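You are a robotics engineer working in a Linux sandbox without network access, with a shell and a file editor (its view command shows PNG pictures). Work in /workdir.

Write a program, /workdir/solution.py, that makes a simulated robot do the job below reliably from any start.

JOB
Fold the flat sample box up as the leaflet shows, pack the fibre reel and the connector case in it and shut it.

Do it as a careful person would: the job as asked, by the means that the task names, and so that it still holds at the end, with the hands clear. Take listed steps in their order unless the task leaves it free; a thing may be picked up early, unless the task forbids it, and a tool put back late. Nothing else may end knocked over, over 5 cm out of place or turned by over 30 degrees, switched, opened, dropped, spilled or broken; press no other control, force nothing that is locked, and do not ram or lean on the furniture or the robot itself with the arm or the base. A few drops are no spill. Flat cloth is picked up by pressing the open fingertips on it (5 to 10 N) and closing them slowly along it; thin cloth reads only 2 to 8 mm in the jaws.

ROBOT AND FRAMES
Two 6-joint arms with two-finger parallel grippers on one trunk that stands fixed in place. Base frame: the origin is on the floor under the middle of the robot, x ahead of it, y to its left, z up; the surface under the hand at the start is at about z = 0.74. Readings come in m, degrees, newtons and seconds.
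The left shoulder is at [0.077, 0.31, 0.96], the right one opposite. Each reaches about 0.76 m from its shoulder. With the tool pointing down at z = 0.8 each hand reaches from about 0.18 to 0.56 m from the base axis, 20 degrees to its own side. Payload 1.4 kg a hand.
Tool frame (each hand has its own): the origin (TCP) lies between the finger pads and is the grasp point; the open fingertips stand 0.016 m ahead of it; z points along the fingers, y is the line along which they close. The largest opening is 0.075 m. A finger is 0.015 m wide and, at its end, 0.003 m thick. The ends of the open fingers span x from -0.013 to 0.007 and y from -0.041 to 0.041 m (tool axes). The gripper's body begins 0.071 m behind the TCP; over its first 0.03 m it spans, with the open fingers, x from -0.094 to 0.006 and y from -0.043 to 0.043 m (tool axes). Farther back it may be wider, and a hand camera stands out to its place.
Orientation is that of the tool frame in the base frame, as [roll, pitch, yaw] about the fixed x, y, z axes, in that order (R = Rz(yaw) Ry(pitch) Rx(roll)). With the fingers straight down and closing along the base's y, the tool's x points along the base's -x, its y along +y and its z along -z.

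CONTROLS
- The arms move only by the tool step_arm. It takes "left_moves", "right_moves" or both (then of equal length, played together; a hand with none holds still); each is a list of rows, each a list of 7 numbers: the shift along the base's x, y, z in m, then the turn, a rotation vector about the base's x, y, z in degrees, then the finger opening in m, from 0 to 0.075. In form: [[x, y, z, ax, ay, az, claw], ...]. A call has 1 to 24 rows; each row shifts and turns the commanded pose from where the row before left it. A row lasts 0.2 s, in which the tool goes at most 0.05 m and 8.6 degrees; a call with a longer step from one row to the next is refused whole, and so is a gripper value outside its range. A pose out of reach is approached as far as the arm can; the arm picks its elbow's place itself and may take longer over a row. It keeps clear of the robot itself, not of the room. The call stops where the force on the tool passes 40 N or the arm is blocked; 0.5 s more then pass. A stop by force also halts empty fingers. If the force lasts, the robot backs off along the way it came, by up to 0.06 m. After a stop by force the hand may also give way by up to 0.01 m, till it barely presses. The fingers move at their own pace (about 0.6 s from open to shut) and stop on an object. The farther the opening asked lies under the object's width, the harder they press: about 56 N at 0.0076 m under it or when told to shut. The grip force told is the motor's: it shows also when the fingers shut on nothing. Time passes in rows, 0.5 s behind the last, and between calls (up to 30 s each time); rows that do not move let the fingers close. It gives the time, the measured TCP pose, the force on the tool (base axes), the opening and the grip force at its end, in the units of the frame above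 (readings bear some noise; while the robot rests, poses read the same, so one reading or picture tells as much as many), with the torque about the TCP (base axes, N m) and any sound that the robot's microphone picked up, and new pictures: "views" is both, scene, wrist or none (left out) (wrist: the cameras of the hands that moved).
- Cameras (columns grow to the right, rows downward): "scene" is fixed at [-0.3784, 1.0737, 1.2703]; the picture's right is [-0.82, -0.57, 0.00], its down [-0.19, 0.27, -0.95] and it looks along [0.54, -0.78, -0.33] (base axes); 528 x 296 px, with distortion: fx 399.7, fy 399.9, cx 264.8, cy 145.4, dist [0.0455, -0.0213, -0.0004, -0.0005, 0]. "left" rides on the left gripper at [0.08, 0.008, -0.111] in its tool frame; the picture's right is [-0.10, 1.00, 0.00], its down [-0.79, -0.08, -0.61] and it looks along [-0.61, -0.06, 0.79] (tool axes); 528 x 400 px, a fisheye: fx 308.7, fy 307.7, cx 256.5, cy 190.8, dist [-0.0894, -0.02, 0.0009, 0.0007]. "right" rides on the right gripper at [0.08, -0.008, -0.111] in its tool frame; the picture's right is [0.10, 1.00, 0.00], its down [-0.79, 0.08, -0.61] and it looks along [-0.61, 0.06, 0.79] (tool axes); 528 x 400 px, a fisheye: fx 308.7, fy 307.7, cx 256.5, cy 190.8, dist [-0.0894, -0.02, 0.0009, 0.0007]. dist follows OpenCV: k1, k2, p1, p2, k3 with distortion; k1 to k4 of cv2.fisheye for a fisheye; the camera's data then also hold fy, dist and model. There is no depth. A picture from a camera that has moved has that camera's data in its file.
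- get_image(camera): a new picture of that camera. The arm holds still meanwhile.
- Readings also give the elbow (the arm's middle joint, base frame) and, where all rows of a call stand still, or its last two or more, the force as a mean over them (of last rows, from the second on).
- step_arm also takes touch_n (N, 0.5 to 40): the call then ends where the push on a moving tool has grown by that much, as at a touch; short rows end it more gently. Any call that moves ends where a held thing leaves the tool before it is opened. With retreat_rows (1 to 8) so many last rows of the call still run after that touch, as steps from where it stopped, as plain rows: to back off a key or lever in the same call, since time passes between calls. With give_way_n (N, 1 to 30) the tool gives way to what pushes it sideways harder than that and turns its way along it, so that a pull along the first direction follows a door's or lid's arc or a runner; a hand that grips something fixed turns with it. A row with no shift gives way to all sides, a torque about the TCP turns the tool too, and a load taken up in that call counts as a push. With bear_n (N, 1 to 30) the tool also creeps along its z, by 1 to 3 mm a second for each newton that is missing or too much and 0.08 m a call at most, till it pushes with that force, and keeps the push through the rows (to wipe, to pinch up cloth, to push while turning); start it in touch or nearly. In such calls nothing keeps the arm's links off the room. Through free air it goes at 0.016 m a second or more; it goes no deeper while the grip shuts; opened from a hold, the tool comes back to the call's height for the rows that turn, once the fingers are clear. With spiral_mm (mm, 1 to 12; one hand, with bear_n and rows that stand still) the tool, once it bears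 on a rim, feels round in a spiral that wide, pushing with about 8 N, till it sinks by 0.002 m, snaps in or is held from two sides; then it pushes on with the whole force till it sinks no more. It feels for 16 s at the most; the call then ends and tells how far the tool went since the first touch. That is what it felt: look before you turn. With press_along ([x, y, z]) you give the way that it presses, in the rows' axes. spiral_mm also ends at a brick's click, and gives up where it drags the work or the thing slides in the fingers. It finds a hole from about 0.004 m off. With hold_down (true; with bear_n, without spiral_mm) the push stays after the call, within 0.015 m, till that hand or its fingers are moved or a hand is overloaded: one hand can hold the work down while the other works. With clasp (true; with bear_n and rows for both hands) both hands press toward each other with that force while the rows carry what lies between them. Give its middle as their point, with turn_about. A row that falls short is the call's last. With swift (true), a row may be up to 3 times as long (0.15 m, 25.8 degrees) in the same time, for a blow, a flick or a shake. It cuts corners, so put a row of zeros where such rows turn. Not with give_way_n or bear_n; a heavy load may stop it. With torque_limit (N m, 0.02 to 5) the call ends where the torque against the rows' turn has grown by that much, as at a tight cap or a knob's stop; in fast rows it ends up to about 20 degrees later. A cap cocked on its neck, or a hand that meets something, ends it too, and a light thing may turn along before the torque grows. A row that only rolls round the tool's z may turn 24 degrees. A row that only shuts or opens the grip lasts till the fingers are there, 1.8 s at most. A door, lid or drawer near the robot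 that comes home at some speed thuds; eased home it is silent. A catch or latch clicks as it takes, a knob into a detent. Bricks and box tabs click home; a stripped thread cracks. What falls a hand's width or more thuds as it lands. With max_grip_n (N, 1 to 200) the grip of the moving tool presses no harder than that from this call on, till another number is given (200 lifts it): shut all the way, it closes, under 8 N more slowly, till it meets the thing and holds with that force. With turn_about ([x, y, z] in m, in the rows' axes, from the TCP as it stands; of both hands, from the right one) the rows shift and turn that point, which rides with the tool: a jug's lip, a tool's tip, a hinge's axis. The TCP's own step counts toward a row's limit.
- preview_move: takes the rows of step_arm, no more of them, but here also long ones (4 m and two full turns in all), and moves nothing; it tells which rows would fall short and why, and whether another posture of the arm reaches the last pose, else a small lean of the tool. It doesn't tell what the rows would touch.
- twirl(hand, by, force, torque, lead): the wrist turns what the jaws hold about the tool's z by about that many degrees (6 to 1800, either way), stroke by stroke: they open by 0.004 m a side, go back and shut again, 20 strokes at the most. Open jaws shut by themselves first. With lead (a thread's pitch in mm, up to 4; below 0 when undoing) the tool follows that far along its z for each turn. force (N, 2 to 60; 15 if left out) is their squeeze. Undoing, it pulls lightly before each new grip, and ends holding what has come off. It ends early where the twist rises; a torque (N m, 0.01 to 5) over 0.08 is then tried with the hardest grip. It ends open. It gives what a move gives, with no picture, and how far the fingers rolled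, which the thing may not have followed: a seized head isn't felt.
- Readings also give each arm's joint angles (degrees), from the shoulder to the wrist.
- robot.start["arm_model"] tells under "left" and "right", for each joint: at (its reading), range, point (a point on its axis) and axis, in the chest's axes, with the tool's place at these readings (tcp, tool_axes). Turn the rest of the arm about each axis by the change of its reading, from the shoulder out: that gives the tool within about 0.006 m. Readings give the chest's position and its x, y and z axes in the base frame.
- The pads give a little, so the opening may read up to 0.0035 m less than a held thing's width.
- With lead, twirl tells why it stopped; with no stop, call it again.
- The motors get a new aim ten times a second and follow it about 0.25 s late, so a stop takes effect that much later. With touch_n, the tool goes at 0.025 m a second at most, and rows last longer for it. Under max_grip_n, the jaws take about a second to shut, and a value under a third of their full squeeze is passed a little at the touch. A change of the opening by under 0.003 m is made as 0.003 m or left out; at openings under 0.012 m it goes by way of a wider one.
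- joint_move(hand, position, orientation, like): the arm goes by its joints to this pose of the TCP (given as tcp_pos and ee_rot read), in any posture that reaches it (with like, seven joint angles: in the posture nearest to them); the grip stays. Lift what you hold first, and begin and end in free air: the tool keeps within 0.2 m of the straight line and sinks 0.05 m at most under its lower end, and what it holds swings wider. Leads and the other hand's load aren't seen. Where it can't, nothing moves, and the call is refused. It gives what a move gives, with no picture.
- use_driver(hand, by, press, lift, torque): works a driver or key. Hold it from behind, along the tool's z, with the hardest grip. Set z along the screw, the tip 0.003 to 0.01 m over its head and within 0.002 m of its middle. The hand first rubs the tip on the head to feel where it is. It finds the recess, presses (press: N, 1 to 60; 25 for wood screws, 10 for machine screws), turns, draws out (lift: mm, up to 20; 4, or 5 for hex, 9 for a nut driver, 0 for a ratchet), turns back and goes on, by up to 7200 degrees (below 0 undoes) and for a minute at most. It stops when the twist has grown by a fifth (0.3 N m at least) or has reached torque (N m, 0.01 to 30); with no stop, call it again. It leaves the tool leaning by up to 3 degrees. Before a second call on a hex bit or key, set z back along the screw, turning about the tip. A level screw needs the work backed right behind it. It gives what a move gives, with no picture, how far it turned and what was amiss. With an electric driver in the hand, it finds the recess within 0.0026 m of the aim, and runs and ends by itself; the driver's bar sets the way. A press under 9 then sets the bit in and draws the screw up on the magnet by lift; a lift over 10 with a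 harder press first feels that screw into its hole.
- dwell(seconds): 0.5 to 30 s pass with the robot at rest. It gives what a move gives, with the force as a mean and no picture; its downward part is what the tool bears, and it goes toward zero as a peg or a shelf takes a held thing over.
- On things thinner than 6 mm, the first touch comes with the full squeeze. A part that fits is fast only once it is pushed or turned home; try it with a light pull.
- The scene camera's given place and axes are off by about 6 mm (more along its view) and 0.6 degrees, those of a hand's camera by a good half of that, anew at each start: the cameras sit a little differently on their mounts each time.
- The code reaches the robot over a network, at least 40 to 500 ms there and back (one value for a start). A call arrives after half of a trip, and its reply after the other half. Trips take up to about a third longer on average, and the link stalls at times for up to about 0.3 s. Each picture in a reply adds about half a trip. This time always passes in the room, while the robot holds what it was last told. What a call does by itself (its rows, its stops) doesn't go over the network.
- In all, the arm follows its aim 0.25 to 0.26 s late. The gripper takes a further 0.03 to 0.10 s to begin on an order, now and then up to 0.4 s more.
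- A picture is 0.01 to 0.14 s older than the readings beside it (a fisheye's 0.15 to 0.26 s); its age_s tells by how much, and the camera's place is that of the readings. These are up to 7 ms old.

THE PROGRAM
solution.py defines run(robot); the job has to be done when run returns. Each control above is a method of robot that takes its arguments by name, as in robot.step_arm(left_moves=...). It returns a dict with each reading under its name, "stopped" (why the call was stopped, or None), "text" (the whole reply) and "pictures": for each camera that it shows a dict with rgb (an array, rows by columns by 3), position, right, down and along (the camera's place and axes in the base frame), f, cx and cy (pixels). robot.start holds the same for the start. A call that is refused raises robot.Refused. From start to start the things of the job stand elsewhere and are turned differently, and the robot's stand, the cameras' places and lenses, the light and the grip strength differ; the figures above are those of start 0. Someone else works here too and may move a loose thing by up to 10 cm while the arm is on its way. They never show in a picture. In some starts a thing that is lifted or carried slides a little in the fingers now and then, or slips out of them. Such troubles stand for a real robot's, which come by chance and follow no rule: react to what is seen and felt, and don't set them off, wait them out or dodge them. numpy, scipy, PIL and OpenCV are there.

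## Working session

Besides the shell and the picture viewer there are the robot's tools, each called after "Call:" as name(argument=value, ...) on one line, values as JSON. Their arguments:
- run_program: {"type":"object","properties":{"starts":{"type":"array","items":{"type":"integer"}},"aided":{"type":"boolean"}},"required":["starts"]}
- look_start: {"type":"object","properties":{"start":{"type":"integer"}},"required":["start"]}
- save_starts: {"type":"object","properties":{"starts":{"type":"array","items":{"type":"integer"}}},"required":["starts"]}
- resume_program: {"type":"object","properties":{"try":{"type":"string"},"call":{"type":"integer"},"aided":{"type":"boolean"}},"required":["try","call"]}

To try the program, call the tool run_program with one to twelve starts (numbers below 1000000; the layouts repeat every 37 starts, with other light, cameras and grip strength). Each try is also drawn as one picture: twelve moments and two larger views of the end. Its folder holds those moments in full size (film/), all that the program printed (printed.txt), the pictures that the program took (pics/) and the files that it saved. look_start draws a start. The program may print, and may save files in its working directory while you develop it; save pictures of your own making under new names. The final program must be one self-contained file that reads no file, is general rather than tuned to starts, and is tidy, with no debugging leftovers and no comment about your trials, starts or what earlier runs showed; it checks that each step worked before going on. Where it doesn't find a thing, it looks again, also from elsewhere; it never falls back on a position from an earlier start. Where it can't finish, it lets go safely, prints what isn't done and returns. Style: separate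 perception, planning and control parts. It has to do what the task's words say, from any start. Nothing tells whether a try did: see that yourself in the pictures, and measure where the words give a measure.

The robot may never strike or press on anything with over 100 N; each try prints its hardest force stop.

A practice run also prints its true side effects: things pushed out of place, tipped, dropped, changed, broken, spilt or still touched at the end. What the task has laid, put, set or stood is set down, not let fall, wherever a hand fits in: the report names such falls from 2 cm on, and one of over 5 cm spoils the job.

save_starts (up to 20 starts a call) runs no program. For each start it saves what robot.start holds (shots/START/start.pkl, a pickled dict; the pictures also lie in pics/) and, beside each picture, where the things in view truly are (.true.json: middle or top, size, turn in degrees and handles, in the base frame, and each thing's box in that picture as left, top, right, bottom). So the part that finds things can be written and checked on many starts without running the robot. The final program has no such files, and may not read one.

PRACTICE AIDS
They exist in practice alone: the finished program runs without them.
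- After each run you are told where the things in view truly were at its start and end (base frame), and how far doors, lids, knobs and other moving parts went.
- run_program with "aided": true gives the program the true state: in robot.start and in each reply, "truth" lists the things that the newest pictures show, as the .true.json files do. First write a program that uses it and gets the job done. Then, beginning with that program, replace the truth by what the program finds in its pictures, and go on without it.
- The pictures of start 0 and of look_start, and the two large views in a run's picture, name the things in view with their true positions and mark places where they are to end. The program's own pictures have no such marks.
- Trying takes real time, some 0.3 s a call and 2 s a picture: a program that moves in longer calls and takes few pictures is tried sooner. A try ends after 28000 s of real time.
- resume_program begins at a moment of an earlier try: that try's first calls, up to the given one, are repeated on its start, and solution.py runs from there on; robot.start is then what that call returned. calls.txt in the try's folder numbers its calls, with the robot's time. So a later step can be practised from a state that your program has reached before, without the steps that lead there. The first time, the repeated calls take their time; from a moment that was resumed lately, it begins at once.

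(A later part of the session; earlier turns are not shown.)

Call:
run_program(starts=[0,7,14,22], aided=true)

```text
start 0: the program ran to its end; ended at 140 s after 56 calls; force stops 0; side effects: none; picture: runs/084_start0/film.png
truly, at the start (base frame, m): flat sample box middle [0.424, 0.156, 0.741], turned 4.0 degrees; fibre reel middle [0.319, -0.264, 0.753], turned 81.0 degrees; flat sample box inside top [0.424, 0.157, 0.743], turned 4.0 degrees; connector case middle [0.451, -0.255, 0.752], turned -10.0 degrees; flat sample box lid flap middle [0.403, 0.435, 0.741], turned to 0.0 degrees (shut 90.0, open 0.0); flat sample box left lid wing middle [0.312, 0.342, 0.741], turned to 0.0 degrees (shut 90.0, open 0.0); flat sample box lid middle [0.41, 0.346, 0.741], turned to 0.0 degrees (shut 90.0, open 0.0); flat sample box right lid wing middle [0.508, 0.356, 0.741], turned to 0.0 degrees (shut 90.0, open 0.0); flat sample box inner wall middle [0.435, 0.008, 0.741], turned to 0.0 degrees (shut 90.0, open 0.0); flat sample box left front ear middle [0.324, 0.048, 0.741], turned to -0.0 degrees (shut 90.0, open 0.0); flat sample box wall top middle [0.433, 0.033, 0.741], turned to -0.0 degrees (shut 90.0, open 0.0); flat sample box back wall middle [0.417, 0.254, 0.741], turned to -0.0 degrees (shut 90.0, open 0.0); flat sample box left back ear middle [0.309, 0.245, 0.741], turned to 0.0 degrees (shut 90.0, open 0.0); flat sample box front wall middle [0.431, 0.058, 0.741], turned to -0.0 degrees (shut 90.0, open 0.0); flat sample box right back ear middle [0.524, 0.261, 0.741], turned to 0.0 degrees (shut 90.0, open 0.0); leaflet middle [0.651, -0.016, 0.873], turned -94.0 degrees
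truly, at the end (base frame, m): flat sample box middle [0.424, 0.156, 0.741], turned 4.0 degrees; fibre reel middle [0.267, -0.426, 0.753], turned 80.0 degrees; flat sample box inside top [0.424, 0.157, 0.743], turned 4.0 degrees; connector case middle [0.405, -0.425, 0.752], turned -89.0 degrees; flat sample box left lid wing middle [0.312, 0.342, 0.741], turned to 0.0 degrees (shut 90.0, open 0.0); flat sample box lid middle [0.41, 0.346, 0.741], turned to 0.0 degrees (shut 90.0, open 0.0); flat sample box lid flap middle [0.403, 0.435, 0.741], turned to 0.0 degrees (shut 90.0, open 0.0); flat sample box left back ear middle [0.309, 0.245, 0.741], turned to 0.0 degrees (shut 90.0, open 0.0); flat sample box back wall middle [0.417, 0.254, 0.741], turned to -0.0 degrees (shut 90.0, open 0.0); flat sample box right lid wing middle [0.508, 0.356, 0.741], turned to 0.0 degrees (shut 90.0, open 0.0); flat sample box left side middle [0.316, 0.148, 0.741], turned to 0.0 degrees (shut 90.0, open 0.0); flat sample box right back ear middle [0.524, 0.261, 0.741], turned to 0.0 degrees (shut 90.0, open 0.0); flat sample box right side middle [0.532, 0.164, 0.741], turned to 0.0 degrees (shut 90.0, open 0.0); flat sample box left front ear middle [0.324, 0.048, 0.741], turned to -0.0 degrees (shut 90.0, open 0.0); flat sample box front wall middle [0.431, 0.058, 0.741], turned to -0.0 degrees (shut 90.0, open 0.0); flat sample box wall top middle [0.433, 0.033, 0.741], turned to -0.0 degrees (shut 90.0, open 0.0)
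truly, parts that move: flat sample box lid flap turns from 90 (shut) to 0 (open) degrees: 0 at the start, 0 to 0 on the way, 0 at the end; flat sample box left lid wing turns from 90 (shut) to 0 (open) degrees: 0 at the start, 0 to 0 on the way, 0 at the end; flat sample box lid turns from 90 (shut) to 0 (open) degrees: 0 at the start, 0 to 0 on the way, 0 at the end; flat sample box right lid wing turns from 90 (shut) to 0 (open) degrees: 0 at the start, 0 to 0 on the way, 0 at the end; flat sample box inner wall turns from 90 (shut) to 0 (open) degrees: 0 at the start, 0 to 0 on the way, 0 at the end; flat sample box left front ear turns from 90 (shut) to 0 (open) degrees: -0 at the start, -0 to -0 on the way, -0 at the end; flat sample box wall top turns from 90 (shut) to 0 (open) degrees: -0 at the start, -0 to -0 on the way, -0 at the end; flat sample box back wall turns from 90 (shut) to 0 (open) degrees: -0 at the start, -0 to -0 on the way, -0 at the end
0:32 1:56 bad 0 real 152 cpu 10

[56] end [0.424 0.156] 4.2 tilt 0

start 7: the program ran to its end; ended at 134 s after 59 calls; force stops 0; side effects: none; picture: runs/084_start7/film.png
truly, at the start (base frame, m): flat sample box middle [0.384, 0.244, 0.741], turned 12.0 degrees; fibre reel middle [0.393, -0.212, 0.753], turned 149.0 degrees; flat sample box inside top [0.383, 0.245, 0.743], turned 12.0 degrees; connector case middle [0.425, -0.035, 0.752], turned -72.0 degrees; flat sample box left side middle [0.278, 0.22, 0.741], turned to 0.0 degrees (shut 90.0, open 0.0); flat sample box left back ear middle [0.257, 0.316, 0.741], turned to 0.0 degrees (shut 90.0, open 0.0); flat sample box back wall middle [0.362, 0.34, 0.741], turned to -0.0 degrees (shut 90.0, open 0.0); flat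 sample box left front ear middle [0.3, 0.122, 0.741], turned to -0.0 degrees (shut 90.0, open 0.0); flat sample box left lid wing middle [0.246, 0.412, 0.741], turned to 0.0 degrees (shut 90.0, open 0.0); flat sample box front wall middle [0.405, 0.148, 0.741], turned to -0.0 degrees (shut 90.0, open 0.0); flat sample box lid middle [0.342, 0.43, 0.741], turned to 0.0 degrees (shut 90.0, open 0.0); flat sample box wall top middle [0.41, 0.123, 0.741], turned to -0.0 degrees (shut 90.0, open 0.0); flat sample box right side middle [0.489, 0.267, 0.741], turned to 0.0 degrees (shut 90.0, open 0.0); flat sample box right back ear middle [0.468, 0.362, 0.741], turned to 0.0 degrees (shut 90.0, open 0.0); flat sample box inner wall middle [0.415, 0.099, 0.741], turned to 0.0 degrees (shut 90.0, open 0.0); flat sample box right lid wing middle [0.438, 0.454, 0.741], turned to 0.0 degrees (shut 90.0, open 0.0)
truly, at the end (base frame, m): flat sample box middle [0.384, 0.244, 0.741], turned 12.0 degrees; fibre reel middle [0.273, -0.434, 0.753], turned 149.0 degrees; flat sample box inside top [0.383, 0.245, 0.743], turned 12.0 degrees; connector case middle [0.413, -0.433, 0.752], turned -91.0 degrees; flat sample box back wall middle [0.362, 0.34, 0.741], turned to -0.0 degrees (shut 90.0, open 0.0); flat sample box lid middle [0.342, 0.43, 0.741], turned to 0.0 degrees (shut 90.0, open 0.0); flat sample box left lid wing middle [0.246, 0.412, 0.741], turned to 0.0 degrees (shut 90.0, open 0.0); flat sample box left back ear middle [0.257, 0.316, 0.741], turned to 0.0 degrees (shut 90.0, open 0.0); flat sample box right lid wing middle [0.438, 0.454, 0.741], turned to 0.0 degrees (shut 90.0, open 0.0); flat sample box right back ear middle [0.468, 0.362, 0.741], turned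 to 0.0 degrees (shut 90.0, open 0.0); flat sample box lid flap middle [0.323, 0.517, 0.741], turned to 0.0 degrees (shut 90.0, open 0.0); flat sample box left side middle [0.278, 0.22, 0.741], turned to 0.0 degrees (shut 90.0, open 0.0); flat sample box right side middle [0.489, 0.267, 0.741], turned to 0.0 degrees (shut 90.0, open 0.0); flat sample box front wall middle [0.405, 0.148, 0.741], turned to -0.0 degrees (shut 90.0, open 0.0); flat sample box left front ear middle [0.3, 0.122, 0.741], turned to -0.0 degrees (shut 90.0, open 0.0); flat sample box wall top middle [0.41, 0.123, 0.741], turned to -0.0 degrees (shut 90.0, open 0.0)
truly, parts that move: flat sample box left side turns from 90 (shut) to 0 (open) degrees: 0 at the start, 0 to 0 on the way, 0 at the end; flat sample box left back ear turns from 90 (shut) to 0 (open) degrees: 0 at the start, 0 to 0 on the way, 0 at the end; flat sample box back wall turns from 90 (shut) to 0 (open) degrees: -0 at the start, -0 to -0 on the way, -0 at the end; flat sample box left front ear turns from 90 (shut) to 0 (open) degrees: -0 at the start, -0 to -0 on the way, -0 at the end; flat sample box left lid wing turns from 90 (shut) to 0 (open) degrees: 0 at the start, 0 to 0 on the way, 0 at the end; flat sample box front wall turns from 90 (shut) to 0 (open) degrees: -0 at the start, -0 to -0 on the way, -0 at the end; flat sample box lid turns from 90 (shut) to 0 (open) degrees: 0 at the start, 0 to 0 on the way, 0 at the end; flat sample box wall top turns from 90 (shut) to 0 (open) degrees: -0 at the start, -0 to -0 on the way, -0 at the end
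0:31 1:59 bad 0 real 156 cpu 10

[59] end [0.384 0.244] 12.6 tilt 0

start 14: the program ran to its end; ended at 80 s after 31 calls; force stops 0; side effects: none; picture: runs/084_start14/film.png
truly, at the start (base frame, m): flat sample box middle [0.501, 0.236, 0.741], turned -156.0 degrees; fibre reel middle [0.53, -0.122, 0.753], turned -45.0 degrees; flat sample box inside top [0.502, 0.235, 0.743], turned -156.0 degrees; connector case middle [0.71, -0.162, 0.752], turned -61.0 degrees; flat sample box inner wall middle [0.441, 0.371, 0.741], turned to 0.0 degrees (shut 90.0, open 0.0); flat sample box wall top middle [0.451, 0.348, 0.741], turned to -0.0 degrees (shut 90.0, open 0.0); flat sample box right front ear middle [0.362, 0.283, 0.741], turned to -0.0 degrees (shut 90.0, open 0.0); flat sample box front wall middle [0.461, 0.326, 0.741], turned to -0.0 degrees (shut 90.0, open 0.0); flat sample box left front ear middle [0.559, 0.372, 0.741], turned to -0.0 degrees (shut 90.0, open 0.0); flat sample box right side middle [0.403, 0.192, 0.741], turned to 0.0 degrees (shut 90.0, open 0.0); flat sample box left side middle [0.6, 0.28, 0.741], turned to 0.0 degrees (shut 90.0, open 0.0)
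truly, at the end (base frame, m): flat sample box middle [0.501, 0.236, 0.741], turned -156.0 degrees; fibre reel middle [0.53, -0.122, 0.753], turned -45.0 degrees; flat sample box inside top [0.502, 0.235, 0.743], turned -156.0 degrees; connector case middle [0.71, -0.162, 0.752], turned -61.0 degrees; flat sample box right front ear middle [0.362, 0.283, 0.741], turned to -0.0 degrees (shut 90.0, open 0.0); flat sample box inner wall middle [0.441, 0.371, 0.741], turned to 0.0 degrees (shut 90.0, open 0.0); flat sample box wall top middle [0.451, 0.348, 0.741], turned to -0.0 degrees (shut 90.0, open 0.0); flat sample box front wall middle [0.461, 0.326, 0.741], turned to -0.0 degrees (shut 90.0, open 0.0); flat sample box right side middle [0.403, 0.192, 0.741], turned to 0.0 degrees (shut 90.0, open 0.0); flat sample box left front ear middle [0.559, 0.372, 0.741], turned to -0.0 degrees (shut 90.0, open 0.0); flat sample box right back ear middle [0.443, 0.103, 0.741], turned to 0.0 degrees (shut 90.0, open 0.0); flat sample box left side middle [0.6, 0.28, 0.741], turned to 0.0 degrees (shut 90.0, open 0.0); flat sample box back wall middle [0.542, 0.146, 0.741], turned to -0.0 degrees (shut 90.0, open 0.0); flat sample box right lid wing middle [0.491, 0.019, 0.741], turned to 0.0 degrees (shut 90.0, open 0.0); flat sample box left back ear middle [0.64, 0.191, 0.741], turned to 0.0 degrees (shut 90.0, open 0.0); flat sample box lid flap middle [0.616, -0.019, 0.741], turned to 0.0 degrees (shut 90.0, open 0.0)
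truly, parts that move: flat sample box inner wall turns from 90 (shut) to 0 (open) degrees: 0 at the start, 0 to 0 on the way, 0 at the end; flat sample box wall top turns from 90 (shut) to 0 (open) degrees: -0 at the start, -0 to -0 on the way, -0 at the end; flat sample box right front ear turns from 90 (shut) to 0 (open) degrees: -0 at the start, -0 to -0 on the way, -0 at the end; flat sample box front wall turns from 90 (shut) to 0 (open) degrees: -0 at the start, -0 to -0 on the way, -0 at the end; flat sample box left front ear turns from 90 (shut) to 0 (open) degrees: -0 at the start, -0 to -0 on the way, -0 at the end; flat sample box right side turns from 90 (shut) to 0 (open) degrees: 0 at the start, 0 to 0 on the way, 0 at the end; flat sample box left side turns from 90 (shut) to 0 (open) degrees: 0 at the start, 0 to 0 on the way, 0 at the end; flat sample box back wall turns from 90 (shut) to 0 (open) degrees: -0 at the start, -0 to -0 on the way, -0 at the end
0:31 Traceback (most recent call last):
  File "/workdir/dev/sol.py", line 2629, in transfer
    raise Trouble(f"the {item.name} is out of reach")
sol.Trouble: the case is out of reach
 bad 0 real 92 cpu 9

[31] end [0.501 0.236] -155.7 tilt 0

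start 22: the program ran to its end; ended at 135 s after 56 calls; force stops 0; side effects: none; picture: runs/084_start22/film.png
truly, at the start (base frame, m): flat sample box middle [0.478, 0.09, 0.741], turned 3.0 degrees; fibre reel middle [0.488, -0.15, 0.753], turned -32.0 degrees; flat sample box inside top [0.478, 0.092, 0.743], turned 3.0 degrees; connector case middle [0.416, -0.366, 0.752], turned -14.0 degrees; flat sample box left lid wing middle [0.369, 0.279, 0.741], turned to 0.0 degrees (shut 90.0, open 0.0); flat sample box lid flap middle [0.463, 0.37, 0.741], turned to 0.0 degrees (shut 90.0, open 0.0); flat sample box lid middle [0.468, 0.281, 0.741], turned to 0.0 degrees (shut 90.0, open 0.0); flat sample box left back ear middle [0.365, 0.182, 0.741], turned to 0.0 degrees (shut 90.0, open 0.0); flat sample box back wall middle [0.473, 0.188, 0.741], turned to -0.0 degrees (shut 90.0, open 0.0); flat sample box right lid wing middle [0.566, 0.289, 0.741], turned to 0.0 degrees (shut 90.0, open 0.0)
truly, at the end (base frame, m): flat sample box middle [0.478, 0.09, 0.741], turned 3.0 degrees; fibre reel middle [0.369, -0.403, 0.753], turned -33.0 degrees; flat sample box inside top [0.478, 0.092, 0.743], turned 3.0 degrees; connector case middle [0.473, -0.467, 0.752], turned -91.0 degrees; flat sample box left lid wing middle [0.369, 0.279, 0.741], turned to 0.0 degrees (shut 90.0, open 0.0); flat sample box lid flap middle [0.463, 0.37, 0.741], turned to 0.0 degrees (shut 90.0, open 0.0); flat sample box lid middle [0.468, 0.281, 0.741], turned to 0.0 degrees (shut 90.0, open 0.0); flat sample box left back ear middle [0.365, 0.182, 0.741], turned to 0.0 degrees (shut 90.0, open 0.0); flat sample box back wall middle [0.473, 0.188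, 0.741], turned to -0.0 degrees (shut 90.0, open 0.0); flat sample box right lid wing middle [0.566, 0.289, 0.741], turned to 0.0 degrees (shut 90.0, open 0.0); flat sample box left side middle [0.37, 0.085, 0.741], turned to 0.0 degrees (shut 90.0, open 0.0); flat sample box inner wall middle [0.485, -0.057, 0.741], turned to 0.0 degrees (shut 90.0, open 0.0); flat sample box right back ear middle [0.58, 0.193, 0.741], turned to 0.0 degrees (shut 90.0, open 0.0); flat sample box wall top middle [0.484, -0.033, 0.741], turned to -0.0 degrees (shut 90.0, open 0.0); flat sample box left front ear middle [0.375, -0.016, 0.741], turned to -0.0 degrees (shut 90.0, open 0.0); flat sample box front wall middle [0.483, -0.008, 0.741], turned to -0.0 degrees (shut 90.0, open 0.0)
truly, parts that move: flat sample box left lid wing turns from 90 (shut) to 0 (open) degrees: 0 at the start, 0 to 0 on the way, 0 at the end; flat sample box lid flap turns from 90 (shut) to 0 (open) degrees: 0 at the start, 0 to 0 on the way, 0 at the end; flat sample box lid turns from 90 (shut) to 0 (open) degrees: 0 at the start, 0 to 0 on the way, 0 at the end; flat sample box left back ear turns from 90 (shut) to 0 (open) degrees: 0 at the start, 0 to 0 on the way, 0 at the end; flat sample box back wall turns from 90 (shut) to 0 (open) degrees: -0 at the start, -0 to -0 on the way, -0 at the end; flat sample box right lid wing turns from 90 (shut) to 0 (open) degrees: 0 at the start, 0 to 0 on the way, 0 at the end; flat sample box inner wall turns from 90 (shut) to 0 (open) degrees: 0 at the start, 0 to 0 on the way, 0 at the end; flat sample box left front ear turns from 90 (shut) to 0 (open) degrees: -0 at the start, -0 to -0 on the way, -0 at the end
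0:31 1:56 bad 0 real 153 cpu 10

[56] end [0.478 0.09 ] 2.9 tilt 0
```

```bash
cd /workdir; for d in $(ls -d runs/* | tail -4); do echo; echo $d; cat $d/full.txt | tr -s '\n' | cut -c1-300 | tr '\n' ' '; done
```

```text
runs/084_start0
 == 0 looking round sight left 51 20 |  sight left 78 11 |  sight left 78 14 |  sight left 76 18 |  sight left 72 23 |  sight left 56 24 |  sight right 84 165 |  sight right 78 26 |  sight right 79 63 |  sight right 68 65 |  sight right 75 63 |  sight right 81 56 |  leaflet [570. -30.] [550. -15.] 10 | off [-3.2  2.3] -0.1 edge 0.167 leaf [ 0.55  -0.015] -4 CK 0 call 32 == 1 clearing the table transfer reel right [ 260. -430.] 14 |  moved 2 |  grasp 53 |  transfer case right [ 400. -430.] 14 |  moved 1 |  grasp 47 |  CK 1 call 56 
runs/084_start14
 == 0 looking round sight left 60 0 |  sight left 81 12 |  sight left 57 32 |  sight left 49 31 |  sight left 57 31 |  sight left 57 27 |  sight right 85 27 |  sight right 76 27 |  sight right 72 27 |  sight right 63 32 |  sight right 56 36 |  sight right 66 33 |  leaflet [740. 150.] [750. 155.] 15 | off [3.4 2. ] 0.2 edge 0.326 leaf [0.75  0.155] -12 CK 0 call 31 == 1 clearing the table Traceback (most recent call last):   File "/workdir/dev/e3.py", line 41, in go     print(f'\n== {i} {n}');watch_for(f);f();print();pics,job.lookout.pictures=job.lookout.pictures,job.lookout.pictures*(i==0);ck(job,str(i));brief.append(f'{i}:{spy.n}')                                         ~^^   File "/workdir/dev/sol.py", line 2672, in put_aside     self.transfer(item, places)     ~~~~~~~~~~~~~^^^^^^^^^^^^^^   File "/workdir/dev/sol.py", line 2629, in transfer     raise Trouble(f"the {item.name} is out of reach") sol.Trouble: the case is out of reach 
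runs/084_start22
 == 0 looking round sight left 59 100 |  sight left 69 12 |  sight left 72 22 |  sight left 56 22 |  sight left 66 25 |  sight left 68 50 |  sight right 82 50 |  sight right 76 50 |  sight right 82 50 |  sight right 69 50 |  sight right 78 50 |  sight right 81 50 |  leaflet [680. -20.] [690. -40.] 11 | off [-2.7  5. ] 0.4 edge 0.272 leaf [ 0.69 -0.04] 12 CK 0 call 31 == 1 clearing the table transfer case right [ 470. -460.] 14 |  moved 1 |  grasp 47 |  transfer reel right [ 365. -400.] 14 |  moved 5 |  grasp 52 |  CK 1 call 56 
runs/084_start7
 == 0 looking round sight left 75 3 |  sight left 63 11 |  sight left 84 24 |  sight left 68 23 |  sight left 72 24 |  sight left 76 26 |  sight right 85 42 |  sight right 75 26 |  sight right 68 26 |  sight right 81 27 |  sight right 81 27 |  sight right 68 27 |  leaflet [520. 240.] [540. 245.] 11 | off [-19.5   5.2] 0.3 edge 0.155 leaf [0.54  0.245] -8 CK 0 call 31 == 1 clearing the table transfer reel right [ 260. -430.] 14 |  moved 3 |  grasp 53 |  transfer case right [ 400. -430.] 14 |  moved 6 |  grasp 48 |  CK 1 call 59 
```

```bash
cd /workdir; ls; wc -l src/*.py; ls dev; ls runs | tail -8
```

```text
build.py
dev
old
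pics
runs
shots
solution.py
src
start0
summ.py
   101 src/00_head.py
   115 src/10_arm.py
    51 src/15_hull.py
   146 src/20_box.py
   315 src/30_see.py
    43 src/40_cal.py
   219 src/50_ctl.py
   234 src/60_plan.py
   483 src/62_ways.py
   266 src/64_steps.py
   404 src/70_act.py
   100 src/75_look.py
   229 src/80_job.py
  2706 total
__pycache__
an1.py
an2.py
avg.npy
cal.pkl
common.py
dims.py
dj.py
e2.py
e3.py
ed.py
ex.py
exp_e2e.py
exp_shut.py
fing.py
fit0.py
fr.py
geo.py
guard_samples.pkl
guardfit.py
h.py
jl.py
kin.py
lg.py
lib0.py
offs.py
slot.py
sol.py
study.py
study2.py
t1.py
t2.py
tp.py
tr.py
v.py
why.py
080_start1
081_start1
082_start1
083_start1
084_start0
084_start14
084_start22
084_start7
```

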